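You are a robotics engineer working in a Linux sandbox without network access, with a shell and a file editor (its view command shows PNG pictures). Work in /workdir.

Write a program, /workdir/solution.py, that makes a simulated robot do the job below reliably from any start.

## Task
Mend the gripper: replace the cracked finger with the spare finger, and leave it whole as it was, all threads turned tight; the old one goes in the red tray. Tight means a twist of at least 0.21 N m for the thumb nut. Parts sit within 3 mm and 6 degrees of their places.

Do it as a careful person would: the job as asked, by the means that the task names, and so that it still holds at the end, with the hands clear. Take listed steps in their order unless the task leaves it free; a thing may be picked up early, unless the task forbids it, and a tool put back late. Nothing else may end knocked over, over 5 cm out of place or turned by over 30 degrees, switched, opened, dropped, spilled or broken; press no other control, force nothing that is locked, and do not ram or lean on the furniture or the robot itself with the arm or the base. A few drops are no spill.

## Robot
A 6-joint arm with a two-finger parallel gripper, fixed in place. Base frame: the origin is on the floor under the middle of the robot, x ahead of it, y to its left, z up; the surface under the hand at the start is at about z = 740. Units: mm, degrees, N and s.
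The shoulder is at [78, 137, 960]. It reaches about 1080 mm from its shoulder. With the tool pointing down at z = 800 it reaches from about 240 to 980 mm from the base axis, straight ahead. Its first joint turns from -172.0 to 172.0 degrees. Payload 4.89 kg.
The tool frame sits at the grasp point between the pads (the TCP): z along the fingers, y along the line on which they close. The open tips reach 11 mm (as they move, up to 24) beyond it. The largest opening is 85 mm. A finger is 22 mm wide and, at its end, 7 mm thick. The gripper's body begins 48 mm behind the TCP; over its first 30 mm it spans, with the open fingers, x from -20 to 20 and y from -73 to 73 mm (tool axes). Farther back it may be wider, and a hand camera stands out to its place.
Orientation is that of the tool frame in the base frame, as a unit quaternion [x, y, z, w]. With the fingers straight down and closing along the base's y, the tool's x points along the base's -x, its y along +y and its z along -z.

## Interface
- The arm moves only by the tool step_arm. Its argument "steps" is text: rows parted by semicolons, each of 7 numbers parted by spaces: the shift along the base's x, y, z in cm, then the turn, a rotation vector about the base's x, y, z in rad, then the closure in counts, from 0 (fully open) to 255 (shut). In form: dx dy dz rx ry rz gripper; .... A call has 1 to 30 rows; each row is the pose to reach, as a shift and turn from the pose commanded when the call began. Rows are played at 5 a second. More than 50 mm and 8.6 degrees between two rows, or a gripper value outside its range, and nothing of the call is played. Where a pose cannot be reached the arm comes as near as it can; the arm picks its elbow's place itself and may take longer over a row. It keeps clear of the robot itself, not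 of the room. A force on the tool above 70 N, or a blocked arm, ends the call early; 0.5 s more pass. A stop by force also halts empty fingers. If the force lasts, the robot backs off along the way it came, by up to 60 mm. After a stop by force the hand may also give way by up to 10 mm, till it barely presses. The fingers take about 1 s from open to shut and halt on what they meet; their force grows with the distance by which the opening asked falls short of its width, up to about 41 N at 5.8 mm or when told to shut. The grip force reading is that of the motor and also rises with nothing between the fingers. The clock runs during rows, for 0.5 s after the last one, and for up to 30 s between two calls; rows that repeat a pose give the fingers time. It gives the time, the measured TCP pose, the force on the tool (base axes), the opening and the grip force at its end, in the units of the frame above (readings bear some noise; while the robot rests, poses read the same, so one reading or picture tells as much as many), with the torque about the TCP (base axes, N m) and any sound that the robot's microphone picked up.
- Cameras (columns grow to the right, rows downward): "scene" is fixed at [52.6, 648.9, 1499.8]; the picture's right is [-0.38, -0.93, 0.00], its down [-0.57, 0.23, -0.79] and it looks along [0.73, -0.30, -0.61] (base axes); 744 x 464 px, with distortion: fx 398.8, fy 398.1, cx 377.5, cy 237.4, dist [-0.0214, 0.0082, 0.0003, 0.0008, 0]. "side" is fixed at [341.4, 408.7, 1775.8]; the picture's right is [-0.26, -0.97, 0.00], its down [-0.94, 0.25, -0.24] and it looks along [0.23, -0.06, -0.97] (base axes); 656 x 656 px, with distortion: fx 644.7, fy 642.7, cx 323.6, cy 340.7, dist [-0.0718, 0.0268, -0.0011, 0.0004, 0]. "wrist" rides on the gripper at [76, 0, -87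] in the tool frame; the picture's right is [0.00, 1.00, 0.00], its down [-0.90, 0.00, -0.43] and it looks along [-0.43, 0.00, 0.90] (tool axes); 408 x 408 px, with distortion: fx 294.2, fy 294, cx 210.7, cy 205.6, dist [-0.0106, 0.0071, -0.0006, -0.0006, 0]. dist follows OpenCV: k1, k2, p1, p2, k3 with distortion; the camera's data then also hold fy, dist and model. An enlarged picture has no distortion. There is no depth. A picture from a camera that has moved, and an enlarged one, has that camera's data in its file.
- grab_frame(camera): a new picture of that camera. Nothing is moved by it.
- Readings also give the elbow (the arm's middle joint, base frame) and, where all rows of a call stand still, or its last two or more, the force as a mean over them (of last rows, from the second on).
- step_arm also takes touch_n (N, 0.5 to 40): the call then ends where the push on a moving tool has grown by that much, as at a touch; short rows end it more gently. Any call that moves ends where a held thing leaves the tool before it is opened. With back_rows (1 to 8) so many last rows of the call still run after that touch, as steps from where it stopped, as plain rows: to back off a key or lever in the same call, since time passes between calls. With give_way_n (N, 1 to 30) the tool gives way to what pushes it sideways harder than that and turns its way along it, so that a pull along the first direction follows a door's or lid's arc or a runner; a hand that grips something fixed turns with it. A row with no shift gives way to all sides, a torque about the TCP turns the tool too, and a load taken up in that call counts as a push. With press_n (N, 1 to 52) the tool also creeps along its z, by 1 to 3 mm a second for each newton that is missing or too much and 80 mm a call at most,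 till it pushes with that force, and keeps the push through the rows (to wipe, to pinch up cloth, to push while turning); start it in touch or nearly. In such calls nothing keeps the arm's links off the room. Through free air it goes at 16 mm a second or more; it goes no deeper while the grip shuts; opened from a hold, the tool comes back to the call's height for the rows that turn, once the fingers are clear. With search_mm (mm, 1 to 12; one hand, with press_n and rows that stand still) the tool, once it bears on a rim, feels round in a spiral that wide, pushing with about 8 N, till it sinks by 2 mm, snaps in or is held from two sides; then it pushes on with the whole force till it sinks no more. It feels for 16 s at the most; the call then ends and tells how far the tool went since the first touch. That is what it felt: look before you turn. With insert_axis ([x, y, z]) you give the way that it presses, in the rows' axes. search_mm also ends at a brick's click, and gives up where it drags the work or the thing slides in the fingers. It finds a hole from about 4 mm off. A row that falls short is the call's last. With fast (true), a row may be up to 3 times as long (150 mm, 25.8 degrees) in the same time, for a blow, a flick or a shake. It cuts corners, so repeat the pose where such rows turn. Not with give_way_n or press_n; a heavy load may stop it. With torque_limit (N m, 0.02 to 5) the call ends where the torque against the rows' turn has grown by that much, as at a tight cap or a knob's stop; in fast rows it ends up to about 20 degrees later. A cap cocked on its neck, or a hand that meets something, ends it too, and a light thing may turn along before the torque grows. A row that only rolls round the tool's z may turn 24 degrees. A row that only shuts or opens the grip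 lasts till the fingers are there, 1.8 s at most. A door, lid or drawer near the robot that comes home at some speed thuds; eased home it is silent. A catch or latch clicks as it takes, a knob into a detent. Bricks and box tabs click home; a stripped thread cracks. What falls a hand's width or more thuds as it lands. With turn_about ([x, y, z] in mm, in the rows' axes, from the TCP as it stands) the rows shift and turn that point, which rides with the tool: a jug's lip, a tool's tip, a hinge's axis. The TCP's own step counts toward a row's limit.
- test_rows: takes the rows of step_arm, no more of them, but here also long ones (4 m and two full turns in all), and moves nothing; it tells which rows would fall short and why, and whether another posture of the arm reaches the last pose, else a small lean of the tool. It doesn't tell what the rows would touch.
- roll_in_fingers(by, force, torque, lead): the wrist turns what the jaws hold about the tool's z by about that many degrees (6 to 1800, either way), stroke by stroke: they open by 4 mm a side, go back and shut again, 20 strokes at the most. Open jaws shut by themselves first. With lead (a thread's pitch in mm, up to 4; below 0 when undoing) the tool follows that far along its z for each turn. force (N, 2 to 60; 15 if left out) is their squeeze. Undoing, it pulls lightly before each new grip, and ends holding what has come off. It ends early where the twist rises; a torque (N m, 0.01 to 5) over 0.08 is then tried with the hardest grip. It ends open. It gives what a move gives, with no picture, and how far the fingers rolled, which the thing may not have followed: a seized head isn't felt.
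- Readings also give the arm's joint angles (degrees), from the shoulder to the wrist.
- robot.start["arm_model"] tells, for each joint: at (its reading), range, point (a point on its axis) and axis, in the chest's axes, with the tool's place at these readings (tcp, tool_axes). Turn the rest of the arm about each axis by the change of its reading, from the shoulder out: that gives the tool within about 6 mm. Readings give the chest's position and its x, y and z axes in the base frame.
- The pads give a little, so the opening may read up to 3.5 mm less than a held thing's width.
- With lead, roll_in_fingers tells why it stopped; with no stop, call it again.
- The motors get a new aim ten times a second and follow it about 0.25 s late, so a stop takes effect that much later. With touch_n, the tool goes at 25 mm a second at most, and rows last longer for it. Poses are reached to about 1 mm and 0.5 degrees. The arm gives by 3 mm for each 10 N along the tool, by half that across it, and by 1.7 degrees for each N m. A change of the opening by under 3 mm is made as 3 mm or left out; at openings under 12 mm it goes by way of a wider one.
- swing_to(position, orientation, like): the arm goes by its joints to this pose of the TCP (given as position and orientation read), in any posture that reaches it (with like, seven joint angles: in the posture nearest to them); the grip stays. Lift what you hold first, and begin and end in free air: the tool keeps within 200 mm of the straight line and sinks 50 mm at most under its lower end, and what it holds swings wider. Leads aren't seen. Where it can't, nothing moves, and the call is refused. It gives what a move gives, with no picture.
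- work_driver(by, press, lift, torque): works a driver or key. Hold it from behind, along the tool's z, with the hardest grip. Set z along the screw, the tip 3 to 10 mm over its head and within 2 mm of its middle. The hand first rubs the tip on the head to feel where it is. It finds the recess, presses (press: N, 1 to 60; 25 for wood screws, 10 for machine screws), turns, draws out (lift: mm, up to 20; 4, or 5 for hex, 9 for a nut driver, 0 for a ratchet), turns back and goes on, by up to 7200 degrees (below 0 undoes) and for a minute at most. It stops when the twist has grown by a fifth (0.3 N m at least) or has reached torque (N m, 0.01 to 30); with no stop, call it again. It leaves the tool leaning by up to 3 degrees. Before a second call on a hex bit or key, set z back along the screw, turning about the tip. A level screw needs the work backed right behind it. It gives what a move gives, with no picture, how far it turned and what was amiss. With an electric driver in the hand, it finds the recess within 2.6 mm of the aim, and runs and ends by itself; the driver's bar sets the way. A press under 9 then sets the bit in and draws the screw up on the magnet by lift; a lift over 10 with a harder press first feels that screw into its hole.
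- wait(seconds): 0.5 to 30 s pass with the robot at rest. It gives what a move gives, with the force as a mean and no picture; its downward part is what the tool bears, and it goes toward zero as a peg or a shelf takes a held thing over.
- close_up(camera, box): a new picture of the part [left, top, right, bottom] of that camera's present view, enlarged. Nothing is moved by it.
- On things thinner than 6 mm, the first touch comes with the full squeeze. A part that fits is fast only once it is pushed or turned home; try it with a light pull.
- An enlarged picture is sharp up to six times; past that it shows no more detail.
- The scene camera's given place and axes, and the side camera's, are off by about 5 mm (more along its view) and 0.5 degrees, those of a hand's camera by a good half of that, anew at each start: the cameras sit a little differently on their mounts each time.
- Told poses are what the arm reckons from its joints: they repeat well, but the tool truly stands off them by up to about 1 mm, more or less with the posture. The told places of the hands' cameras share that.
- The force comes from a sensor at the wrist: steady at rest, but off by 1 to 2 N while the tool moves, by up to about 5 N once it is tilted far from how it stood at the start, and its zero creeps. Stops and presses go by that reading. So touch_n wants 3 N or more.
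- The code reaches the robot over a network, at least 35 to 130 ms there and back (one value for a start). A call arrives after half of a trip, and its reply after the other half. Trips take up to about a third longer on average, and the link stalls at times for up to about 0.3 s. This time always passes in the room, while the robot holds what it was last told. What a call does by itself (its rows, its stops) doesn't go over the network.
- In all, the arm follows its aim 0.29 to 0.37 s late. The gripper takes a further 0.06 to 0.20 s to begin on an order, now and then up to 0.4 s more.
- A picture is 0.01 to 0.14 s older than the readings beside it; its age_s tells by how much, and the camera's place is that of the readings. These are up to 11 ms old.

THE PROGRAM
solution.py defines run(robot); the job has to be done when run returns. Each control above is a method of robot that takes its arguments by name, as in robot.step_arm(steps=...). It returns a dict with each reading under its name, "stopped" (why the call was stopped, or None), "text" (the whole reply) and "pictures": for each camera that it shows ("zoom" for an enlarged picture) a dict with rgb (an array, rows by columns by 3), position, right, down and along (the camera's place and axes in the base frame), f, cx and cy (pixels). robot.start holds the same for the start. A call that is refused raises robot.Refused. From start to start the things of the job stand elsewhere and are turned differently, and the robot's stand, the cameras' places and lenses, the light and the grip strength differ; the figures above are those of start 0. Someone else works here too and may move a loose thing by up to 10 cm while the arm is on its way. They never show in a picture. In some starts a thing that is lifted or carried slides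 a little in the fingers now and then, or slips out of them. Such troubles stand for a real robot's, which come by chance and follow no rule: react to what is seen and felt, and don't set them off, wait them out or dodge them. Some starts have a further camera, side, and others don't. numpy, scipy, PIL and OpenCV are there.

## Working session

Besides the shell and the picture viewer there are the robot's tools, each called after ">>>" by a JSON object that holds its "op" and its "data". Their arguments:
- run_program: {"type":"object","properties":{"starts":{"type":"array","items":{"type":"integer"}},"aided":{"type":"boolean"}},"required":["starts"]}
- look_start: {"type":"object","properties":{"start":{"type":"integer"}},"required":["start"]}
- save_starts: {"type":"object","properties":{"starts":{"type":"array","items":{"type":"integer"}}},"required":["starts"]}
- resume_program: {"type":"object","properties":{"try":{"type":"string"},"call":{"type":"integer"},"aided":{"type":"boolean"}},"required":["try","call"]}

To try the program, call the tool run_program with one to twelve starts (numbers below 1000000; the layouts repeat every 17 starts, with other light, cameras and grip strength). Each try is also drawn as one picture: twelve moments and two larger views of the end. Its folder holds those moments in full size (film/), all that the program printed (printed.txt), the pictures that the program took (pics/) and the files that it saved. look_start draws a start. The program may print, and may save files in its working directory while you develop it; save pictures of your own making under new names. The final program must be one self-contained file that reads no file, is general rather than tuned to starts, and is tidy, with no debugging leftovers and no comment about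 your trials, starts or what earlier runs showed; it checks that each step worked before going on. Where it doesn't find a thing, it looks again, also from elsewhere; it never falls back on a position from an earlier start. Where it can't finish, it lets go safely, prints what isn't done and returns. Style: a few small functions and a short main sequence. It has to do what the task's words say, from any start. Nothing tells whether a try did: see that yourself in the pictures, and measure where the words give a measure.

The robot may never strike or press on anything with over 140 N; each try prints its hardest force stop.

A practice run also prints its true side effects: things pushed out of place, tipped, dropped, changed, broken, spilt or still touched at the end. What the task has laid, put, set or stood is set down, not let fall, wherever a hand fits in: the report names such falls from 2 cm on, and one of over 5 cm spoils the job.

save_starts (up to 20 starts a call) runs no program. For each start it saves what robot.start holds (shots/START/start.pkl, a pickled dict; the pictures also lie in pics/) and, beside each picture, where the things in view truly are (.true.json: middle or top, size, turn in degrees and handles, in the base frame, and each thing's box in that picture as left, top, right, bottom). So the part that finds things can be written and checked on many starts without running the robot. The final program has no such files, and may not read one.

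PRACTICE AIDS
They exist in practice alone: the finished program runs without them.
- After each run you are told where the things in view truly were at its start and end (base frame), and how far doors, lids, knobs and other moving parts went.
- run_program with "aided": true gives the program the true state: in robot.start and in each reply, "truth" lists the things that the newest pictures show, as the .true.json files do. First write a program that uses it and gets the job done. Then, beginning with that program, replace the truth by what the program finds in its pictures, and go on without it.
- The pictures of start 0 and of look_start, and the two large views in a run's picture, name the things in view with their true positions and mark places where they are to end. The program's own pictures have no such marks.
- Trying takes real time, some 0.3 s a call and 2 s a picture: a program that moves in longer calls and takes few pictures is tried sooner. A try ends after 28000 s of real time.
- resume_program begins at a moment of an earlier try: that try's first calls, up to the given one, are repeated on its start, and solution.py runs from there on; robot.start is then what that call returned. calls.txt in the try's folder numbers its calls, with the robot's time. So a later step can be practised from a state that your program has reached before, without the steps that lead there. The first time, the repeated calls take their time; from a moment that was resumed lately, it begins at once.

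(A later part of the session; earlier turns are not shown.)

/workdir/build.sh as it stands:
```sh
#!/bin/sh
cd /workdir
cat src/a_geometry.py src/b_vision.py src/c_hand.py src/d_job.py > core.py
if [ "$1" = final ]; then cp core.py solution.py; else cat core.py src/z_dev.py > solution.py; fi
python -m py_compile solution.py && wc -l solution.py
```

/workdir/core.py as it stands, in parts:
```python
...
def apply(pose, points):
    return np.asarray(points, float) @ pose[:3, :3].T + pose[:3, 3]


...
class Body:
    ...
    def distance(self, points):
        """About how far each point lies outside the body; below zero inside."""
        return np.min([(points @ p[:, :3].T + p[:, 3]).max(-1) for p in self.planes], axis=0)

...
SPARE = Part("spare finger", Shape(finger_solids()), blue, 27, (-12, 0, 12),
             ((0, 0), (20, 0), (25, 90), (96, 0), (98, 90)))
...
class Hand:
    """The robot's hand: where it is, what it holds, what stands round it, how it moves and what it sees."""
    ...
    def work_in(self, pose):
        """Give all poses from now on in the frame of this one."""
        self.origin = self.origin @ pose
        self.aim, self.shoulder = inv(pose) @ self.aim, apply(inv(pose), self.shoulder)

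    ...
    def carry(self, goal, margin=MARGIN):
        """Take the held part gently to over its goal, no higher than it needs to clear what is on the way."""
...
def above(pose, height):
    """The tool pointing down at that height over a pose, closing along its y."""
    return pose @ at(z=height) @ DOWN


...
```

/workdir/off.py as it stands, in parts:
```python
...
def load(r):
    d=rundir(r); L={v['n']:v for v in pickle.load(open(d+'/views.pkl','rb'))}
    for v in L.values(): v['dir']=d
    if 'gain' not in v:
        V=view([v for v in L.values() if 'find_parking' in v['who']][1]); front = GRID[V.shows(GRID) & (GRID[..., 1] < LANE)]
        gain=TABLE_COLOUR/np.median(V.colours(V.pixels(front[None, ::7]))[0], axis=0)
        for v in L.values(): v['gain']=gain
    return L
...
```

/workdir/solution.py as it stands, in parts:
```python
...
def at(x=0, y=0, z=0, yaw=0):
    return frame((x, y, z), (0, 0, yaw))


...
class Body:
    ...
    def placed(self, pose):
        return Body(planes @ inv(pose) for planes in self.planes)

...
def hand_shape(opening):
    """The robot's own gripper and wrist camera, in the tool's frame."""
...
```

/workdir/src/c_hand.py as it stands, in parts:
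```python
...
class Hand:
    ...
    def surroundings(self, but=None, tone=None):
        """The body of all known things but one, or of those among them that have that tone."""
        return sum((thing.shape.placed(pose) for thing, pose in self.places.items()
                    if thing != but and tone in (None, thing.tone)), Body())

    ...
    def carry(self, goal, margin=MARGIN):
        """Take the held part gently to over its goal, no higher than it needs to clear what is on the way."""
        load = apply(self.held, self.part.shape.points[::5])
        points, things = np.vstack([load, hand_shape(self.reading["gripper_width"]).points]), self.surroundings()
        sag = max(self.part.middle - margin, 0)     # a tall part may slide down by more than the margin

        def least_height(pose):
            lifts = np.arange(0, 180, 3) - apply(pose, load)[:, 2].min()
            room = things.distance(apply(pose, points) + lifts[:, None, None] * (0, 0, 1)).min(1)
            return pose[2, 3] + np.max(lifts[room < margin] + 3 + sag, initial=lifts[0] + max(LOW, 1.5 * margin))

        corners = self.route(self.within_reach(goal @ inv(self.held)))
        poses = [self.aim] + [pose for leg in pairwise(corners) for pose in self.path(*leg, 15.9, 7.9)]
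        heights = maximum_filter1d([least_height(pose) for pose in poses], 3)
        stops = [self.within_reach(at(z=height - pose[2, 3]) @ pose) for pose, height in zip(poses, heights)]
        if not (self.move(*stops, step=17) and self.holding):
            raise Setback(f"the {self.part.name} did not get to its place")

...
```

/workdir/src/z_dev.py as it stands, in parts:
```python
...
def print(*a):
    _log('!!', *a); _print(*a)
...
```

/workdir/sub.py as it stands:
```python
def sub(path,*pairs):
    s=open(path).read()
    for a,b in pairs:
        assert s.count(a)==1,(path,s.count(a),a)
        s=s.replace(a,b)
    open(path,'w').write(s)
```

```bash
cd /workdir && python3 - <<'EOF'
from sub import sub
sub('src/c_hand.py', ('''        points, things = np.vstack([load, hand_shape(self.reading["gripper_width"]).points]), self.surroundings()
        sag = max(self.part.middle - margin, 0)     # a tall part may slide down by more than the margin
''', '''        points = np.vstack([load, hand_shape(self.reading["gripper_width"]).points])
        sag = max(self.part.middle - margin, 0)     # a tall part may slide down by more than the margin
        trays = self.surroundings(tone=red) + self.surroundings(tone=green)     # it clears these even from the tips
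        things = self.surroundings() + trays.placed(at(z=0.7 * self.part.middle))
'''))
EOF
./build.sh && python3 -c "import solution" && grep -n -A14 "def carry" solution.py; rm -f log.txt
```

```text
1290 solution.py
608:    def carry(self, goal, margin=MARGIN):
609-        """Take the held part gently to over its goal, no higher than it needs to clear what is on the way."""
610-        load = apply(self.held, self.part.shape.points[::5])
611-        points = np.vstack([load, hand_shape(self.reading["gripper_width"]).points])
612-        sag = max(self.part.middle - margin, 0)     # a tall part may slide down by more than the margin
613-        trays = self.surroundings(tone=red) + self.surroundings(tone=green)     # it clears these even from the tips
614-        things = self.surroundings() + trays.placed(at(z=0.7 * self.part.middle))
615-
616-        def least_height(pose):
617-            lifts = np.arange(0, 180, 3) - apply(pose, load)[:, 2].min()
618-            room = things.distance(apply(pose, points) + lifts[:, None, None] * (0, 0, 1)).min(1)
619-            return pose[2, 3] + np.max(lifts[room < margin] + 3 + sag, initial=lifts[0] + max(LOW, 1.5 * margin))
620-
621-        corners = self.route(self.within_reach(goal @ inv(self.held)))
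622-        poses = [self.aim] + [pose for leg in pairwise(corners) for pose in self.path(*leg, 15.9, 7.9)]
```

>>> {"op": "run_program", "data": {"starts": [7024,126,3010,130]}}

```text
start 7024: the program ran to its end; ended at 1483 s after 548 calls; force stops 0; side effects: none; picture: runs/050_start7024/film.png
truly, at the start (base frame, mm): blue finger middle [640.0, 580.0, 820.0], turned -90.0 degrees; blue finger middle [640.0, 515.0, 820.0], turned -90.0 degrees; blue finger middle [640.0, 450.0, 820.0], turned -90.0 degrees; spare finger middle [569.0, 235.0, 772.0], turned -98.0 degrees; blue finger middle [640.0, 320.0, 820.0], turned -90.0 degrees; keeper plate middle [640.0, 450.0, 809.0], turned -90.0 degrees; thumb nut middle [640.0, 628.0, 815.0], turned -90.0 degrees; thumb nut middle [640.0, 272.0, 815.0], turned -90.0 degrees; cracked finger middle [640.0, 385.0, 820.0], turned -90.0 degrees; red tray top [610.0, 722.0, 744.0], turned 87.0 degrees; green tray middle [569.0, 235.0, 750.0], turned -98.0 degrees
truly, at the end (base frame, mm): blue finger middle [640.0, 580.0, 820.0], turned -90.0 degrees; blue finger middle [640.0, 515.0, 820.0], turned -90.0 degrees; blue finger middle [640.0, 450.0, 820.0], turned -90.0 degrees; spare finger middle [640.0, 385.0, 820.0], turned -90.0 degrees; blue finger middle [640.0, 320.0, 820.0], turned -90.0 degrees; keeper plate middle [640.0, 451.0, 809.0], turned -90.0 degrees; thumb nut middle [640.0, 628.0, 815.0], turned -98.0 degrees; thumb nut middle [640.0, 272.0, 815.0], turned -143.0 degrees; cracked finger middle [610.0, 722.0, 772.0], turned -94.0 degrees; red tray top [610.0, 722.0, 744.0], turned 87.0 degrees; green tray middle [569.0, 235.0, 750.0], turned -98.0 degrees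; leaflet middle [857.0, 457.0, 873.0], turned -96.0 degrees
Setback: the left thumb nut could not be gripped.
Setback: the right thumb nut did not get to its place.
Setback: the right thumb nut did not get to its place.
The gripper is mended.
calls 548 sim 1483.0 real 1401

start 126: the program ran to its end; ended at 1047 s after 391 calls; force stops 0; side effects: none; picture: runs/050_start126/film.png
truly, at the start (base frame, mm): blue finger middle [690.0, 580.0, 820.0], turned -90.0 degrees; blue finger middle [690.0, 515.0, 820.0], turned -90.0 degrees; blue finger middle [690.0, 450.0, 820.0], turned -90.0 degrees; spare finger middle [737.0, 142.0, 772.0], turned -119.0 degrees; blue finger middle [690.0, 320.0, 820.0], turned -90.0 degrees; keeper plate middle [690.0, 450.0, 809.0], turned -90.0 degrees; thumb nut middle [690.0, 628.0, 815.0], turned -90.0 degrees; thumb nut middle [690.0, 272.0, 815.0], turned -90.0 degrees; cracked finger middle [690.0, 385.0, 820.0], turned -90.0 degrees; red tray top [587.0, 605.0, 744.0], turned -38.0 degrees; red tray middle [587.0, 605.0, 750.0], turned -38.0 degrees
truly, at the end (base frame, mm): blue finger middle [690.0, 580.0, 820.0], turned -90.0 degrees; blue finger middle [690.0, 515.0, 820.0], turned -90.0 degrees; blue finger middle [690.0, 450.0, 820.0], turned -90.0 degrees; spare finger middle [690.0, 385.0, 820.0], turned -90.0 degrees; blue finger middle [690.0, 320.0, 820.0], turned -90.0 degrees; keeper plate middle [690.0, 450.0, 809.0], turned -90.0 degrees; thumb nut middle [690.0, 628.0, 815.0], turned -94.0 degrees; thumb nut middle [690.0, 272.0, 815.0], turned -94.0 degrees; cracked finger middle [587.0, 605.0, 772.0], turned -97.0 degrees; red tray top [587.0, 605.0, 744.0],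 turned -38.0 degrees; green tray middle [737.0, 142.0, 750.0], turned -119.0 degrees; leaflet middle [948.0, 490.0, 873.0], turned -90.0 degrees; red tray middle [587.0, 605.0, 750.0], turned -38.0 degrees
The gripper is mended.
calls 391 sim 1046.6 real 1033

start 3010: the program ran to its end; ended at 1016 s after 377 calls; force stops 0; side effects: none; picture: runs/050_start3010/film.png
truly, at the start (base frame, mm): blue finger middle [740.0, 80.0, 820.0], turned -90.0 degrees; blue finger middle [740.0, 15.0, 820.0], turned -90.0 degrees; blue finger middle [740.0, -50.0, 820.0], turned -90.0 degrees; spare finger middle [781.0, -385.0, 772.0], turned -78.0 degrees; blue finger middle [740.0, -180.0, 820.0], turned -90.0 degrees; keeper plate middle [740.0, -50.0, 809.0], turned -90.0 degrees; thumb nut middle [740.0, 128.0, 815.0], turned -90.0 degrees; thumb nut middle [740.0, -228.0, 815.0], turned -90.0 degrees; cracked finger middle [740.0, -115.0, 820.0], turned -90.0 degrees; red tray top [716.0, 159.0, 744.0], turned 146.0 degrees
truly, at the end (base frame, mm): blue finger middle [740.0, 80.0, 820.0], turned -90.0 degrees; blue finger middle [740.0, 15.0, 820.0], turned -90.0 degrees; blue finger middle [740.0, -50.0, 820.0], turned -90.0 degrees; spare finger middle [740.0, -115.0, 820.0], turned -90.0 degrees; blue finger middle [740.0, -180.0, 820.0], turned -90.0 degrees; keeper plate middle [740.0, -50.0, 809.0], turned -90.0 degrees; thumb nut middle [740.0, 128.0, 815.0], turned -94.0 degrees; thumb nut middle [740.0, -228.0, 815.0], turned -94.0 degrees; cracked finger middle [700.0, 178.0, 772.0], turned -34.0 degrees; red tray top [716.0, 159.0, 744.0], turned 146.0 degrees; green tray middle [781.0, -385.0, 750.0], turned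 -78.0 degrees; leaflet middle [930.0, -60.0, 873.0], turned -87.0 degrees
The gripper is mended.
calls 377 sim 1016.5 real 1015

start 130: the program ran to its end; ended at 1014 s after 382 calls; force stops 0; side effects: none; picture: runs/050_start130/film.png
truly, at the start (base frame, mm): blue finger middle [640.0, 380.0, 820.0], turned -90.0 degrees; blue finger middle [640.0, 315.0, 820.0], turned -90.0 degrees; blue finger middle [640.0, 250.0, 820.0], turned -90.0 degrees; spare finger middle [770.0, -58.0, 772.0], turned -61.0 degrees; blue finger middle [640.0, 120.0, 820.0], turned -90.0 degrees; keeper plate middle [640.0, 250.0, 809.0], turned -90.0 degrees; thumb nut middle [640.0, 428.0, 815.0], turned -90.0 degrees; thumb nut middle [640.0, 72.0, 815.0], turned -90.0 degrees; cracked finger middle [640.0, 185.0, 820.0], turned -90.0 degrees; red tray top [602.0, 467.0, 744.0], turned 67.0 degrees; red tray middle [602.0, 467.0, 750.0], turned 67.0 degrees; leaflet middle [858.0, 322.0, 873.0], turned -91.0 degrees
truly, at the end (base frame, mm): blue finger middle [640.0, 380.0, 820.0], turned -90.0 degrees; blue finger middle [640.0, 315.0, 820.0], turned -90.0 degrees; blue finger middle [640.0, 250.0, 820.0], turned -90.0 degrees; spare finger middle [640.0, 185.0, 820.0], turned -90.0 degrees; blue finger middle [640.0, 120.0, 820.0], turned -90.0 degrees; keeper plate middle [640.0, 251.0, 809.0], turned -90.0 degrees; thumb nut middle [640.0, 428.0, 815.0], turned -91.0 degrees; thumb nut middle [640.0, 72.0, 815.0], turned -97.0 degrees; cracked finger middle [587.0, 472.0, 772.0], turned -24.0 degrees; red tray top [602.0, 467.0, 744.0], turned 67.0 degrees; green tray middle [770.0, -58.0, 750.0], turned -61.0 degrees; leaflet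 middle [858.0, 322.0, 873.0], turned -91.0 degrees
The gripper is mended.
calls 382 sim 1014.1 real 1022
```

```bash
cd /workdir && cat > e42.py <<'EOF'
import pickle, numpy as np, importlib.util, os, sys
from types import SimpleNamespace
import core as S
np.set_printoptions(precision=0, suppress=True, linewidth=220)
d='runs/050_start7024'
start = pickle.load(open(d+'/calls.pkl','rb'))[0]
V = pickle.load(open(d+'/views.pkl','rb'))
v = [v for v in V if 'slide_of' in v['who']][0]
h = S.Hand(SimpleNamespace(start=start)); h.work_in(S.inv(h.origin) @ v['origin'])
known = {p.name: p for p in (*S.NUTS, S.PLATE, S.SPARE, S.CRACKED, S.RED_TRAY, S.GREEN_TRAY, *S.STAND)}
h.places = {known.get(k, S.SPARE._replace(name=k)): q for k, q in v['places'].items()}
h.reading = dict(h.reading, gripper_width=14); h.opening = 4
def show(part, frm, to, margin=S.MARGIN):
    h.part = part; h.aim = S.above(frm, 38); h.held = S.inv(h.aim) @ frm
    def move(*stops, **k):
        for s in stops:
            p = S.apply(s @ h.held, part.shape.points); p[:, 2] = 10
            gap = min(t.shape.placed(h.places[t]).distance(p).min() for t in (S.RED_TRAY, S.GREEN_TRAY))
            print(f'({s[0,3]:.0f},{s[1,3]:.0f}) base {s[2,3]-38:.0f} gap {gap:.0f}', end=' | ')
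        print('\n'); return True
    h.move = move; h.carry(to, margin)
tray = h.places[S.RED_TRAY]
show(S.CRACKED, S.at(65, 0, 52, 180), S.at(*tray[:2, 3], 4, 180))
sp = h.places.pop(S.SPARE)
show(S.SPARE, sp, S.at(65, 0, 52, 180))
EOF
cat core.py | head -5; OMP_NUM_THREADS=1 python3 e42.py; grep -n -B14 -A3 '!! Setback' runs/050_start7024/log.txt | cut -c1-230
```

```text
"""Mend the gripper on the bench: swap its cracked finger for the spare one.

Poses are 4 x 4 matrices, in mm and degrees. Once the gripper's rail is found they are all
given in its frame: origin on the table under its middle, x along it, y away from the robot.
"""
(65,0) base 90 gap 71 | (65,-14) base 90 gap 69 | (65,-28) base 90 gap 67 | (65,-42) base 90 gap 65 | (65,-56) base 90 gap 63 | (65,-70) base 63 gap 61 | (50,-70) base 63 gap 76 | (34,-70) base 63 gap 91 | (19,-70) base 63 gap 106 | (4,-70) base 63 gap 122 | (-12,-70) base 63 gap 137 | (-27,-70) base 63 gap 152 | (-42,-70) base 63 gap 145 | (-58,-70) base 63 gap 130 | (-73,-70) base 39 gap 115 | (-88,-70) base 39 gap 99 | (-103,-70) base 39 gap 84 | (-119,-70) base 39 gap 69 | (-134,-70) base 39 gap 53 | (-149,-70) base 28 gap 38 | (-165,-70) base 66 gap 23 | (-180,-70) base 66 gap 8 | (-195,-70) base 66 gap -1 | (-211,-70) base 66 gap -1 | (-226,-70) base 66 gap -1 | (-241,-70) base 66 gap -0 | (-257,-70) base 66 gap -1 | (-272,-70) base 66 gap -1 | (-272,-57) base 66 gap 11 | (-272,-43) base 66 gap 24 | (-272,-30) base 28 gap 38 | 

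(215,-71) base 28 gap 39 | (215,-71) base 28 gap 39 | (200,-71) base 66 gap 25 | (185,-70) base 66 gap 10 | (170,-70) base 66 gap -1 | (155,-70) base 66 gap -1 | (140,-70) base 66 gap -1 | (125,-70) base 66 gap 2 | (110,-70) base 66 gap 17 | (95,-70) base 39 gap 32 | (80,-70) base 39 gap 46 | (65,-70) base 63 gap 61 | (65,-56) base 90 gap 63 | (65,-42) base 90 gap 65 | (65,-28) base 90 gap 67 | (65,-14) base 90 gap 69 | (65,-0) base 90 gap 71 | 

325-<< refit None
326->> screw_on ['left thumb nut'] real 653
327-230 t670 fetch/locate/move r1  [0.02 -0.10 150.60 | yaw 179.99 zx 0.16 zy 0.65] F[-0.3, 0.3, -0.4] M[-0.02, -0.04, -0.01] w42.4 g0  
328-231 t674 locate/travel/move r14  [-109.61 -166.09 96.30 | yaw 179.99 zx 0.16 zy 0.65] F[0.7, 0.3, -0.6] M[-0.03, 0.11, 0.0] w42.4 g0  
329-232 close_up locate/close_look/look
330-    fit left thumb nut [-110.65 -166.54 -0.33 | yaw 178.94 zx 0.00 zy 0.00] tilt 0 agree [0.94] (0.3s) 
331->> grasp ['left thumb nut', '[-110.65 -166.54 -0.33 | yaw 178.94 zx 0.00 zy 0.00]', '[-110.65 -166.54 25.94 | yaw -1.06 zx 0.00 zy 0.00]', ''] real 657
332-233 t676 fetch/grasp/move r1  [-109.61 -166.09 96.40 | yaw 179.99 zx 0.16 zy 0.65] F[0.7, 0.1, -0.4] M[0.0, 0.12, 0.0] w42.4 g0  
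333-234 t678 grasp/travel/move r6  [-110.31 -166.68 149.70 | yaw 179.02 zx -0.07 zy 0.73] F[0.0, -0.2, -0.3] M[0.04, 0.02, -0.03] w42.4 g0  
334-235 t679 grasp/align/move r2  [-110.71 -166.38 150.40 | yaw 179.02 zx 0.16 zy -0.00] F[0.0, 0.1, -0.5] M[-0.01, 0.01, -0.02] w42.4 g0  
335-236 t680 grasp/align/move r2  [-110.71 -166.38 150.30 | yaw 179.02 zx 0.16 zy -0.00] F[-0.1, 0.2, -0.5] M[-0.02, 0.01, -0.03] w42.4 g0  
336-237 t686 fetch/grasp/move r22 {'touch_n': 8} [-110.51 -166.38 25.40 | yaw 179.02 zx 0.16 zy -0.00] F[0.2, 0.3, -0.2] M[-0.05, 0.02, 0.02] w42.4 g0  
337-238 t687 fetch/grasp/move r2  [-110.51 -166.38 25.40 | yaw 179.02 zx 0.16 zy -0.00] F[-0.1, 0.5, -0.3] M[-0.07, -0.02, 0.02] w19.6 g0  
338-239 t689 fetch/grasp/move r5  [-110.21 -166.38 70.10 | yaw 179.02 zx 0.16 zy -0.00] F[-0.2, -0.2, -0.8] M[0.03, -0.01, -0.01] w42.4 g0  
339:!! Setback: the left thumb nut could not be gripped.
340->> find_parking [] real 665
341-240 t691 find_parking/survey/move r1  [-110.21 -166.38 70.20 | yaw 179.02 zx 0.16 zy -0.00] F[-0.1, -0.2, -1.2] M[0.02, 0.0, -0.01] w84.0 g0  
342-241 t696 look_round/travel/move r22  [-68.42 -194.89 248.90 | yaw 31.01 zx 0.27 zy 0.24] F[0.1, 0.2, -0.7] M[-0.04, 0.04, 0.0] w84.0 g0  
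--
457->> screw_on ['right thumb nut'] real 883
458-334 t920 fetch/locate/move r1  [-178.08 0.23 150.30 | yaw -179.36 zx 0.16 zy 0.00] F[-0.3, -0.2, -0.4] M[0.04, -0.03, -0.01] w43.3 g0  
459-335 t924 locate/travel/move r18  [110.19 -165.52 96.80 | yaw -179.36 zx 0.16 zy 0.00] F[-0.1, 0.0, 0.0] M[0.01, 0.01, 0.01] w43.3 g0  
460-336 close_up locate/close_look/look
461-    fit right thumb nut [110.21 -166.21 -0.15 | yaw 179.93 zx 0.00 zy 0.00] tilt 0 agree [0.94] (0.3s) 
462->> grasp ['right thumb nut', '[110.21 -166.21 -0.15 | yaw 179.93 zx 0.00 zy 0.00]', '[110.21 -166.21 26.12 | yaw -0.07 zx 0.00 zy 0.00]', ''] real 888
463-337 t926 fetch/grasp/move r1  [110.19 -165.52 96.90 | yaw -179.36 zx 0.16 zy 0.00] F[0.0, 0.3, 0.0] M[-0.03, 0.02, 0.01] w43.3 g0  
464-338 t928 grasp/travel/move r6  [110.29 -165.62 150.00 | yaw -179.36 zx 0.16 zy 0.00] F[-0.2, -0.9, -0.9] M[0.12, -0.02, -0.03] w43.3 g0  
465-339 t929 grasp/align/move r2  [109.69 -166.52 150.00 | yaw 179.91 zx -0.08 zy 0.08] F[-0.1, -0.2, -0.8] M[0.04, -0.02, -0.02] w43.3 g0  
466-340 t930 grasp/align/move r2  [110.89 -166.22 149.90 | yaw 179.91 zx -0.08 zy 0.08] F[0.0, 0.1, -0.4] M[-0.03, 0.0, -0.02] w43.3 g0  
467-341 t936 fetch/grasp/move r22 {'touch_n': 8} [110.89 -166.22 26.10 | yaw 179.91 zx -0.08 zy 0.24] F[0.0, -0.1, 0.5] M[0.02, 0.02, -0.02] w43.3 g0  
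468-342 t938 fetch/grasp/move r2  [110.89 -166.22 26.10 | yaw 179.91 zx -0.08 zy 0.08] F[0.3, 0.0, 0.7] M[0.01, 0.06, -0.02] w27.6 g31  
469-<< grasp [0.00 0.00 26.27 | yaw 0.00 zx 0.00 zy 0.00]
470-343 t943 insert/carry/move r21  [122.79 -149.93 60.40 | yaw 179.91 zx -0.08 zy 0.08] F[-0.2, -0.5, -1.1] M[0.07, -0.03, -0.01] w19.6 g0 STOP stopped in row 6: the held thing left the tool; the commanded pose is now the measure
471:!! Setback: the right thumb nut did not get to its place.
472->> find_parking [] real 902
473-344 t944 find_parking/survey/move r1  [122.69 -149.73 60.50 | yaw 179.91 zx -0.08 zy 0.08] F[-0.1, -0.1, -0.7] M[0.01, -0.01, -0.01] w84.4 g0  
474-345 t950 look_round/travel/move r23  [-28.22 -191.60 248.90 | yaw 31.07 zx -0.26 zy 0.01] F[0.0, -0.8, -0.6] M[0.12, -0.02, -0.03] w84.4 g0  
--
535-392 t1068 look_round/travel/move r9  [2.09 -148.40 149.90 | yaw 179.67 zx -0.08 zy -0.08] F[-0.2, -0.4, -0.2] M[0.08, -0.01, 0.0] w84.8 g0  
536-393 close_up look_round/close_look/look
537-    fit right thumb nut [1.05 -149.80 0.39 | yaw 97.92 zx 0.05 zy -0.04] tilt 0 agree [0.93 0.94 0.91] (5.4s) 
538-<< search [1.05 -149.80 0.39 | yaw 97.92 zx 0.05 zy -0.04]
539-    trays ['[-270.97 -28.56 0.00 | yaw 175.76 zx 0.00 zy 0.00]', '[214.62 -67.83 0.00 | yaw 171.57 zx 0.00 zy 0.00]']
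540->> grasp ['right thumb nut', '[1.05 -149.80 0.39 | yaw -172.08 zx 0.05 zy -0.04]', '[1.07 -149.82 26.68 | yaw 7.92 zx -0.05 zy 0.04]', ''] real 1030
541-394 t1080 fetch/grasp/move r1  [2.09 -148.40 149.90 | yaw 179.58 zx -0.08 zy -0.08] F[0.2, -0.8, -0.2] M[0.12, 0.04, -0.01] w42.8 g0  
542-395 t1081 grasp/travel/move r5  [0.89 -150.10 149.90 | yaw -172.14 zx -0.08 zy -0.09] F[0.1, -0.4, 0.5] M[0.06, 0.0, -0.02] w42.8 g0  
543-396 t1083 grasp/align/move r2  [0.89 -150.10 149.90 | yaw -172.31 zx -0.08 zy -0.09] F[-0.1, -0.5, 0.0] M[0.08, -0.03, -0.01] w42.8 g0  
544-397 t1084 grasp/align/move r2  [1.79 -149.20 149.80 | yaw -171.98 zx 0.06 zy 0.25] F[0.4, -0.5, 0.0] M[0.08, 0.06, -0.02] w42.8 g0  
545-398 t1089 fetch/grasp/move r22 {'touch_n': 8} [1.59 -149.60 26.70 | yaw -171.98 zx 0.08 zy 0.09] F[0.6, -0.3, 0.6] M[0.03, 0.1, -0.01] w42.8 g0  
546-399 t1091 fetch/grasp/move r2  [1.49 -149.60 26.60 | yaw -171.98 zx 0.08 zy 0.09] F[0.4, -0.5, 0.6] M[0.05, 0.09, 0.0] w28.8 g26  
547-<< grasp [0.00 0.00 26.29 | yaw 0.00 zx 0.00 zy -0.00]
548-400 t1098 insert/carry/move r26  [60.10 -123.12 54.60 | yaw -174.42 zx 0.48 zy 0.19] F[0.3, -0.4, 0.2] M[0.05, 0.05, -0.02] w19.6 g0 STOP stopped in row 8: the held thing left the tool; the commanded pose is now the measured o
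549:!! Setback: the right thumb nut did not get to its place.
550->> find_parking [] real 1050
551-401 t1100 find_parking/survey/move r1  [60.20 -122.92 54.60 | yaw -174.42 zx 0.40 zy 0.10] F[-0.1, 0.0, 0.0] M[0.01, 0.01, -0.01] w84.0 g0  
552-402 t1105 look_round/travel/move r24  [-39.72 -186.90 249.40 | yaw 30.91 zx -0.11 zy -0.20] F[0.1, -0.3, -0.6] M[0.05, 0.01, -0.01] w84.0 g0  
```

```bash
cd /workdir && python3 - <<'EOF'
from sub import sub
sub('src/c_hand.py', ('# it clears these even from the tips', '# easily dragged, so given more room'))
EOF
./build.sh final && python3 -c "import solution" && awk 'length>120' solution.py | wc -l && mkdir -p old/v47 && cp -r src solution.py old/v47/ && diff old/v46/solution.py solution.py
```

```text
1193 solution.py
0
611c611
<         points, things = np.vstack([load, hand_shape(self.reading["gripper_width"]).points]), self.surroundings()
---
>         points = np.vstack([load, hand_shape(self.reading["gripper_width"]).points])
612a613,614
>         trays = self.surroundings(tone=red) + self.surroundings(tone=green)     # easily dragged, so given more room
>         things = self.surroundings() + trays.placed(at(z=0.7 * self.part.middle))
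```

>>> {"op": "run_program", "data": {"starts": [8001,8002,8003,8004,8005,8006,8007,8008,8009,8010,8011,8012]}}

```text
start 8001: the program ran to its end; ended at 1101 s after 406 calls; force stops 0; side effects: none; picture: runs/051_start8001/film.png
truly, at the start (base frame, mm): blue finger middle [640.0, 380.0, 820.0], turned -90.0 degrees; blue finger middle [640.0, 315.0, 820.0], turned -90.0 degrees; blue finger middle [640.0, 250.0, 820.0], turned -90.0 degrees; spare finger middle [770.0, -58.0, 772.0], turned -61.0 degrees; blue finger middle [640.0, 120.0, 820.0], turned -90.0 degrees; keeper plate middle [640.0, 250.0, 809.0], turned -90.0 degrees; thumb nut middle [640.0, 428.0, 815.0], turned -90.0 degrees; thumb nut middle [640.0, 72.0, 815.0], turned -90.0 degrees; cracked finger middle [640.0, 185.0, 820.0], turned -90.0 degrees; red tray top [602.0, 467.0, 744.0], turned 67.0 degrees; leaflet middle [858.0, 322.0, 873.0], turned -91.0 degrees; green tray middle [770.0, -58.0, 750.0], turned -61.0 degrees; red tray middle [602.0, 467.0, 750.0], turned 67.0 degrees
truly, at the end (base frame, mm): blue finger middle [640.0, 380.0, 820.0], turned -90.0 degrees; blue finger middle [640.0, 315.0, 820.0], turned -90.0 degrees; blue finger middle [640.0, 250.0, 820.0], turned -90.0 degrees; spare finger middle [640.0, 185.0, 820.0], turned -90.0 degrees; blue finger middle [640.0, 120.0, 820.0], turned -90.0 degrees; keeper plate middle [641.0, 250.0, 809.0], turned -90.0 degrees; thumb nut middle [640.0, 428.0, 815.0], turned -94.0 degrees; thumb nut middle [640.0, 72.0, 815.0], turned -91.0 degrees; cracked finger middle [587.0, 473.0, 772.0], turned -23.0 degrees; red tray top [602.0, 467.0, 744.0], turned 67.0 degrees; green tray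 middle [770.0, -58.0, 750.0], turned -61.0 degrees; leaflet middle [858.0, 322.0, 873.0], turned -91.0 degrees
Setback: the keeper plate did not get to its place.
The gripper is mended.

start 8002: the program ran to its end; ended at 1133 s after 413 calls; force stops 0; side effects: none; picture: runs/051_start8002/film.png
truly, at the start (base frame, mm): blue finger middle [740.0, 480.0, 820.0], turned -90.0 degrees; blue finger middle [740.0, 415.0, 820.0], turned -90.0 degrees; blue finger middle [740.0, 350.0, 820.0], turned -90.0 degrees; spare finger middle [675.0, 125.0, 772.0], turned -52.0 degrees; blue finger middle [740.0, 220.0, 820.0], turned -90.0 degrees; keeper plate middle [740.0, 350.0, 809.0], turned -90.0 degrees; thumb nut middle [740.0, 528.0, 815.0], turned -90.0 degrees; thumb nut middle [740.0, 172.0, 815.0], turned -90.0 degrees; cracked finger middle [740.0, 285.0, 820.0], turned -90.0 degrees; red tray top [663.0, 571.0, 744.0], turned 88.0 degrees; green tray middle [675.0, 125.0, 750.0], turned -52.0 degrees
truly, at the end (base frame, mm): blue finger middle [740.0, 480.0, 820.0], turned -90.0 degrees; blue finger middle [740.0, 415.0, 820.0], turned -90.0 degrees; blue finger middle [740.0, 350.0, 820.0], turned -90.0 degrees; spare finger middle [740.0, 285.0, 820.0], turned -90.0 degrees; blue finger middle [740.0, 220.0, 820.0], turned -90.0 degrees; keeper plate middle [741.0, 349.0, 809.0], turned -90.0 degrees; thumb nut middle [740.0, 528.0, 815.0], turned -147.0 degrees; thumb nut middle [740.0, 172.0, 815.0], turned -94.0 degrees; cracked finger middle [663.0, 572.0, 772.0], turned -92.0 degrees; red tray top [663.0, 571.0, 744.0], turned 88.0 degrees; green tray middle [675.0, 125.0, 750.0], turned -52.0 degrees;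 leaflet middle [998.0, 336.0, 873.0], turned -89.0 degrees
Setback: the left thumb nut could not be gripped.
The gripper is mended.

start 8003: the program ran to its end; ended at 997 s after 384 calls; force stops 0; side effects: none; picture: runs/051_start8003/film.png
truly, at the start (base frame, mm): blue finger middle [380.0, -640.0, 820.0], turned 180.0 degrees; blue finger middle [315.0, -640.0, 820.0], turned 180.0 degrees; blue finger middle [250.0, -640.0, 820.0], turned 180.0 degrees; spare finger middle [47.0, -515.0, 772.0], turned -149.0 degrees; blue finger middle [120.0, -640.0, 820.0], turned 180.0 degrees; keeper plate middle [250.0, -640.0, 809.0], turned 180.0 degrees; thumb nut middle [428.0, -640.0, 815.0], turned 180.0 degrees; thumb nut middle [72.0, -640.0, 815.0], turned 180.0 degrees; cracked finger middle [185.0, -640.0, 820.0], turned 180.0 degrees; red tray top [464.0, -625.0, 744.0], turned 144.0 degrees
truly, at the end (base frame, mm): blue finger middle [380.0, -640.0, 820.0], turned 180.0 degrees; blue finger middle [315.0, -640.0, 820.0], turned 180.0 degrees; blue finger middle [250.0, -640.0, 820.0], turned 180.0 degrees; spare finger middle [185.0, -640.0, 820.0], turned -180.0 degrees; blue finger middle [120.0, -640.0, 820.0], turned 180.0 degrees; keeper plate middle [251.0, -641.0, 809.0], turned -180.0 degrees; thumb nut middle [428.0, -640.0, 815.0], turned 176.0 degrees; thumb nut middle [72.0, -640.0, 815.0], turned 176.0 degrees; cracked finger middle [488.0, -633.0, 772.0], turned -6.0 degrees; red tray top [464.0, -625.0, 744.0], turned 144.0 degrees; green tray middle [47.0, -515.0, 750.0], turned -149.0 degrees; leaflet middle [225.0, -916.0, 873.0], turned -170.0 degrees
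The gripper is mended.

start 8004: the program ran to its end; ended at 1031 s after 376 calls; force stops 0; side effects: none; picture: runs/051_start8004/film.png
truly, at the start (base frame, mm): blue finger middle [640.0, 380.0, 820.0], turned -90.0 degrees; blue finger middle [640.0, 315.0, 820.0], turned -90.0 degrees; blue finger middle [640.0, 250.0, 820.0], turned -90.0 degrees; spare finger middle [696.0, -46.0, 772.0], turned -83.0 degrees; blue finger middle [640.0, 120.0, 820.0], turned -90.0 degrees; keeper plate middle [640.0, 250.0, 809.0], turned -90.0 degrees; thumb nut middle [640.0, 428.0, 815.0], turned -90.0 degrees; thumb nut middle [640.0, 72.0, 815.0], turned -90.0 degrees; cracked finger middle [640.0, 185.0, 820.0], turned -90.0 degrees; red tray top [682.0, 509.0, 744.0], turned -20.0 degrees; red tray middle [682.0, 509.0, 750.0], turned -20.0 degrees
truly, at the end (base frame, mm): blue finger middle [640.0, 380.0, 820.0], turned -90.0 degrees; blue finger middle [640.0, 315.0, 820.0], turned -90.0 degrees; blue finger middle [640.0, 250.0, 820.0], turned -90.0 degrees; spare finger middle [640.0, 185.0, 820.0], turned -90.0 degrees; blue finger middle [640.0, 120.0, 820.0], turned -90.0 degrees; keeper plate middle [640.0, 250.0, 809.0], turned -90.0 degrees; thumb nut middle [640.0, 428.0, 815.0], turned -91.0 degrees; thumb nut middle [640.0, 72.0, 815.0], turned -94.0 degrees; cracked finger middle [682.0, 509.0, 772.0], turned -80.0 degrees; red tray top [682.0, 509.0, 744.0], turned -20.0 degrees; green tray middle [696.0, -46.0, 750.0], turned -83.0 degrees; leaflet middle [928.0, 227.0, 873.0], turned -101.0 degrees
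The gripper is mended.

start 8005: the program ran to its end; ended at 998 s after 376 calls; force stops 0; side effects: none; picture: runs/051_start8005/film.png
truly, at the start (base frame, mm): blue finger middle [640.0, 430.0, 820.0], turned -90.0 degrees; blue finger middle [640.0, 365.0, 820.0], turned -90.0 degrees; blue finger middle [640.0, 300.0, 820.0], turned -90.0 degrees; spare finger middle [525.0, 65.0, 772.0], turned -88.0 degrees; blue finger middle [640.0, 170.0, 820.0], turned -90.0 degrees; keeper plate middle [640.0, 300.0, 809.0], turned -90.0 degrees; thumb nut middle [640.0, 478.0, 815.0], turned -90.0 degrees; thumb nut middle [640.0, 122.0, 815.0], turned -90.0 degrees; cracked finger middle [640.0, 235.0, 820.0], turned -90.0 degrees; red tray top [674.0, 495.0, 744.0], turned 31.0 degrees; green tray middle [525.0, 65.0, 750.0], turned -88.0 degrees
truly, at the end (base frame, mm): blue finger middle [640.0, 430.0, 820.0], turned -90.0 degrees; blue finger middle [640.0, 365.0, 820.0], turned -90.0 degrees; blue finger middle [640.0, 300.0, 820.0], turned -90.0 degrees; spare finger middle [640.0, 235.0, 820.0], turned -90.0 degrees; blue finger middle [640.0, 170.0, 820.0], turned -90.0 degrees; keeper plate middle [640.0, 301.0, 809.0], turned -90.0 degrees; thumb nut middle [640.0, 478.0, 815.0], turned -94.0 degrees; thumb nut middle [640.0, 122.0, 815.0], turned -94.0 degrees; cracked finger middle [693.0, 497.0, 772.0], turned -179.0 degrees; red tray top [674.0, 495.0, 744.0], turned 31.0 degrees; green tray middle [525.0, 65.0, 750.0], turned -88.0 degrees; leaflet middle [931.0, 297.0, 873.0], turned -87.0 degrees; red tray middle [674.0, 495.0, 750.0], turned 31.0 degrees
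The gripper is mended.

start 8006: the program ran to its end; ended at 1024 s after 376 calls; force stops 0; side effects: none; picture: runs/051_start8006/film.png
truly, at the start (base frame, mm): blue finger middle [640.0, 430.0, 820.0], turned -90.0 degrees; blue finger middle [640.0, 365.0, 820.0], turned -90.0 degrees; blue finger middle [640.0, 300.0, 820.0], turned -90.0 degrees; spare finger middle [542.0, 35.0, 772.0], turned -116.0 degrees; blue finger middle [640.0, 170.0, 820.0], turned -90.0 degrees; keeper plate middle [640.0, 300.0, 809.0], turned -90.0 degrees; thumb nut middle [640.0, 478.0, 815.0], turned -90.0 degrees; thumb nut middle [640.0, 122.0, 815.0], turned -90.0 degrees; cracked finger middle [640.0, 235.0, 820.0], turned -90.0 degrees; red tray top [714.0, 520.0, 744.0], turned -96.0 degrees
truly, at the end (base frame, mm): blue finger middle [640.0, 430.0, 820.0], turned -90.0 degrees; blue finger middle [640.0, 365.0, 820.0], turned -90.0 degrees; blue finger middle [640.0, 300.0, 820.0], turned -90.0 degrees; spare finger middle [640.0, 235.0, 820.0], turned -90.0 degrees; blue finger middle [640.0, 170.0, 820.0], turned -90.0 degrees; keeper plate middle [640.0, 301.0, 809.0], turned -90.0 degrees; thumb nut middle [640.0, 478.0, 815.0], turned -93.0 degrees; thumb nut middle [640.0, 122.0, 815.0], turned -90.0 degrees; cracked finger middle [698.0, 522.0, 772.0], turned -96.0 degrees; red tray top [714.0, 520.0, 744.0], turned -96.0 degrees; green tray middle [542.0, 35.0, 750.0], turned -116.0 degrees; leaflet middle [915.0, 269.0, 873.0], turned -85.0 degrees
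The gripper is mended.

start 8007: the program ran to its end; ended at 1052 s after 384 calls; force stops 0; side effects: none; picture: runs/051_start8007/film.png
truly, at the start (base frame, mm): blue finger middle [640.0, 480.0, 820.0], turned -90.0 degrees; blue finger middle [640.0, 415.0, 820.0], turned -90.0 degrees; blue finger middle [640.0, 350.0, 820.0], turned -90.0 degrees; spare finger middle [589.0, 42.0, 772.0], turned -125.0 degrees; blue finger middle [640.0, 220.0, 820.0], turned -90.0 degrees; keeper plate middle [640.0, 350.0, 809.0], turned -90.0 degrees; thumb nut middle [640.0, 528.0, 815.0], turned -90.0 degrees; thumb nut middle [640.0, 172.0, 815.0], turned -90.0 degrees; cracked finger middle [640.0, 285.0, 820.0], turned -90.0 degrees; red tray top [636.0, 627.0, 744.0], turned -152.0 degrees; green tray middle [589.0, 42.0, 750.0], turned -125.0 degrees
truly, at the end (base frame, mm): blue finger middle [640.0, 480.0, 820.0], turned -90.0 degrees; blue finger middle [640.0, 415.0, 820.0], turned -90.0 degrees; blue finger middle [640.0, 350.0, 820.0], turned -90.0 degrees; spare finger middle [640.0, 285.0, 820.0], turned -90.0 degrees; blue finger middle [640.0, 220.0, 820.0], turned -90.0 degrees; keeper plate middle [640.0, 349.0, 809.0], turned -90.0 degrees; thumb nut middle [640.0, 528.0, 815.0], turned -91.0 degrees; thumb nut middle [640.0, 172.0, 815.0], turned -127.0 degrees; cracked finger middle [637.0, 626.0, 772.0], turned -92.0 degrees; red tray top [636.0, 627.0, 744.0], turned -152.0 degrees; green tray middle [589.0, 42.0, 750.0], turned -125.0 degrees; leaflet middle [831.0, 328.0, 873.0], turned -90.0 degrees
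The gripper is mended.

start 8008: the program ran to its end; ended at 1317 s after 496 calls; force stops 0; side effects: none; picture: runs/051_start8008/film.png
truly, at the start (base frame, mm): blue finger middle [740.0, 80.0, 820.0], turned -90.0 degrees; blue finger middle [740.0, 15.0, 820.0], turned -90.0 degrees; blue finger middle [740.0, -50.0, 820.0], turned -90.0 degrees; spare finger middle [781.0, -385.0, 772.0], turned -78.0 degrees; blue finger middle [740.0, -180.0, 820.0], turned -90.0 degrees; keeper plate middle [740.0, -50.0, 809.0], turned -90.0 degrees; thumb nut middle [740.0, 128.0, 815.0], turned -90.0 degrees; thumb nut middle [740.0, -228.0, 815.0], turned -90.0 degrees; cracked finger middle [740.0, -115.0, 820.0], turned -90.0 degrees; red tray top [716.0, 159.0, 744.0], turned 146.0 degrees
truly, at the end (base frame, mm): blue finger middle [740.0, 80.0, 820.0], turned -90.0 degrees; blue finger middle [740.0, 15.0, 820.0], turned -90.0 degrees; blue finger middle [740.0, -50.0, 820.0], turned -90.0 degrees; spare finger middle [740.0, -115.0, 820.0], turned -90.0 degrees; blue finger middle [740.0, -180.0, 820.0], turned -90.0 degrees; keeper plate middle [741.0, -51.0, 809.0], turned -90.0 degrees; thumb nut middle [740.0, 128.0, 815.0], turned -7.0 degrees; thumb nut middle [740.0, -228.0, 815.0], turned -90.0 degrees; cracked finger middle [700.0, 179.0, 772.0], turned -34.0 degrees; red tray top [716.0, 159.0, 744.0], turned 146.0 degrees; green tray middle [781.0, -385.0, 750.0], turned -78.0 degrees; leaflet middle [930.0, -60.0, 873.0], turned -87.0 degrees
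Setback: the left thumb nut could not be gripped.
Setback: the left thumb nut did not get to its place.
The gripper is mended.

start 8009: the program ran to its end; ended at 1012 s after 376 calls; force stops 0; side effects: none; picture: runs/051_start8009/film.png
truly, at the start (base frame, mm): blue finger middle [640.0, 430.0, 820.0], turned -90.0 degrees; blue finger middle [640.0, 365.0, 820.0], turned -90.0 degrees; blue finger middle [640.0, 300.0, 820.0], turned -90.0 degrees; spare finger middle [538.0, 41.0, 772.0], turned -111.0 degrees; blue finger middle [640.0, 170.0, 820.0], turned -90.0 degrees; keeper plate middle [640.0, 300.0, 809.0], turned -90.0 degrees; thumb nut middle [640.0, 478.0, 815.0], turned -90.0 degrees; thumb nut middle [640.0, 122.0, 815.0], turned -90.0 degrees; cracked finger middle [640.0, 235.0, 820.0], turned -90.0 degrees; red tray top [672.0, 547.0, 744.0], turned -106.0 degrees
truly, at the end (base frame, mm): blue finger middle [640.0, 430.0, 820.0], turned -90.0 degrees; blue finger middle [640.0, 365.0, 820.0], turned -90.0 degrees; blue finger middle [640.0, 300.0, 820.0], turned -90.0 degrees; spare finger middle [640.0, 235.0, 820.0], turned -90.0 degrees; blue finger middle [640.0, 170.0, 820.0], turned -90.0 degrees; keeper plate middle [640.0, 299.0, 809.0], turned -90.0 degrees; thumb nut middle [640.0, 478.0, 815.0], turned -94.0 degrees; thumb nut middle [640.0, 122.0, 815.0], turned -94.0 degrees; cracked finger middle [672.0, 546.0, 772.0], turned -76.0 degrees; red tray top [672.0, 547.0, 744.0], turned -106.0 degrees; green tray middle [538.0, 41.0, 750.0], turned -111.0 degrees; leaflet middle [908.0, 313.0, 873.0], turned -80.0 degrees
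The gripper is mended.

start 8010: the program ran to its end; ended at 1011 s after 377 calls; force stops 0; side effects: none; picture: runs/051_start8010/film.png
truly, at the start (base frame, mm): blue finger middle [640.0, 580.0, 820.0], turned -90.0 degrees; blue finger middle [640.0, 515.0, 820.0], turned -90.0 degrees; blue finger middle [640.0, 450.0, 820.0], turned -90.0 degrees; spare finger middle [569.0, 235.0, 772.0], turned -98.0 degrees; blue finger middle [640.0, 320.0, 820.0], turned -90.0 degrees; keeper plate middle [640.0, 450.0, 809.0], turned -90.0 degrees; thumb nut middle [640.0, 628.0, 815.0], turned -90.0 degrees; thumb nut middle [640.0, 272.0, 815.0], turned -90.0 degrees; cracked finger middle [640.0, 385.0, 820.0], turned -90.0 degrees; red tray top [610.0, 722.0, 744.0], turned 87.0 degrees; green tray middle [569.0, 235.0, 750.0], turned -98.0 degrees
truly, at the end (base frame, mm): blue finger middle [640.0, 580.0, 820.0], turned -90.0 degrees; blue finger middle [640.0, 515.0, 820.0], turned -90.0 degrees; blue finger middle [640.0, 450.0, 820.0], turned -90.0 degrees; spare finger middle [640.0, 385.0, 820.0], turned -90.0 degrees; blue finger middle [640.0, 320.0, 820.0], turned -90.0 degrees; keeper plate middle [641.0, 450.0, 809.0], turned -90.0 degrees; thumb nut middle [640.0, 628.0, 815.0], turned -94.0 degrees; thumb nut middle [640.0, 272.0, 815.0], turned -97.0 degrees; cracked finger middle [610.0, 723.0, 772.0], turned -94.0 degrees; red tray top [610.0, 722.0, 744.0], turned 87.0 degrees; green tray middle [569.0, 235.0, 750.0], turned -98.0 degrees; leaflet middle [857.0, 457.0, 873.0], turned -96.0 degrees
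The gripper is mended.

start 8011: the program ran to its end; ended at 1306 s after 491 calls; force stops 0; side effects: none; picture: runs/051_start8011/film.png
truly, at the start (base frame, mm): blue finger middle [640.0, 480.0, 820.0], turned -90.0 degrees; blue finger middle [640.0, 415.0, 820.0], turned -90.0 degrees; blue finger middle [640.0, 350.0, 820.0], turned -90.0 degrees; spare finger middle [750.0, 72.0, 772.0], turned -123.0 degrees; blue finger middle [640.0, 220.0, 820.0], turned -90.0 degrees; keeper plate middle [640.0, 350.0, 809.0], turned -90.0 degrees; thumb nut middle [640.0, 528.0, 815.0], turned -90.0 degrees; thumb nut middle [640.0, 172.0, 815.0], turned -90.0 degrees; cracked finger middle [640.0, 285.0, 820.0], turned -90.0 degrees; red tray top [545.0, 543.0, 744.0], turned 94.0 degrees
truly, at the end (base frame, mm): blue finger middle [640.0, 480.0, 820.0], turned -90.0 degrees; blue finger middle [640.0, 415.0, 820.0], turned -90.0 degrees; blue finger middle [640.0, 350.0, 820.0], turned -90.0 degrees; spare finger middle [640.0, 285.0, 820.0], turned -90.0 degrees; blue finger middle [640.0, 220.0, 820.0], turned -90.0 degrees; keeper plate middle [640.0, 350.0, 809.0], turned -90.0 degrees; thumb nut middle [640.0, 528.0, 815.0], turned -94.0 degrees; thumb nut middle [640.0, 172.0, 815.0], turned 81.0 degrees; cracked finger middle [545.0, 541.0, 772.0], turned -86.0 degrees; red tray top [545.0, 543.0, 744.0], turned 94.0 degrees; green tray middle [750.0, 72.0, 750.0], turned -123.0 degrees; leaflet middle [866.0, 441.0, 873.0], turned -90.0 degrees
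Setback: the right thumb nut did not get to its place.
Setback: the right thumb nut could not be gripped.
The gripper is mended.

start 8012: the program ran to its end; ended at 1039 s after 385 calls; force stops 0; side effects: none; picture: runs/051_start8012/film.png
truly, at the start (base frame, mm): blue finger middle [740.0, 530.0, 820.0], turned -90.0 degrees; blue finger middle [740.0, 465.0, 820.0], turned -90.0 degrees; blue finger middle [740.0, 400.0, 820.0], turned -90.0 degrees; spare finger middle [666.0, 113.0, 772.0], turned -85.0 degrees; blue finger middle [740.0, 270.0, 820.0], turned -90.0 degrees; keeper plate middle [740.0, 400.0, 809.0], turned -90.0 degrees; thumb nut middle [740.0, 578.0, 815.0], turned -90.0 degrees; thumb nut middle [740.0, 222.0, 815.0], turned -90.0 degrees; cracked finger middle [740.0, 335.0, 820.0], turned -90.0 degrees; red tray top [765.0, 635.0, 744.0], turned 156.0 degrees; green tray middle [666.0, 113.0, 750.0], turned -85.0 degrees
truly, at the end (base frame, mm): blue finger middle [740.0, 530.0, 820.0], turned -90.0 degrees; blue finger middle [740.0, 465.0, 820.0], turned -90.0 degrees; blue finger middle [740.0, 400.0, 820.0], turned -90.0 degrees; spare finger middle [740.0, 335.0, 820.0], turned -90.0 degrees; blue finger middle [740.0, 270.0, 820.0], turned -90.0 degrees; keeper plate middle [740.0, 401.0, 809.0], turned -90.0 degrees; thumb nut middle [740.0, 578.0, 815.0], turned -91.0 degrees; thumb nut middle [740.0, 222.0, 815.0], turned -91.0 degrees; cracked finger middle [761.0, 638.0, 772.0], turned 66.0 degrees; red tray top [765.0, 635.0, 744.0], turned 156.0 degrees; green tray middle [666.0, 113.0, 750.0], turned -85.0 degrees; leaflet middle [1004.0, 413.0, 873.0], turned -81.0 degrees
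The gripper is mended.
```

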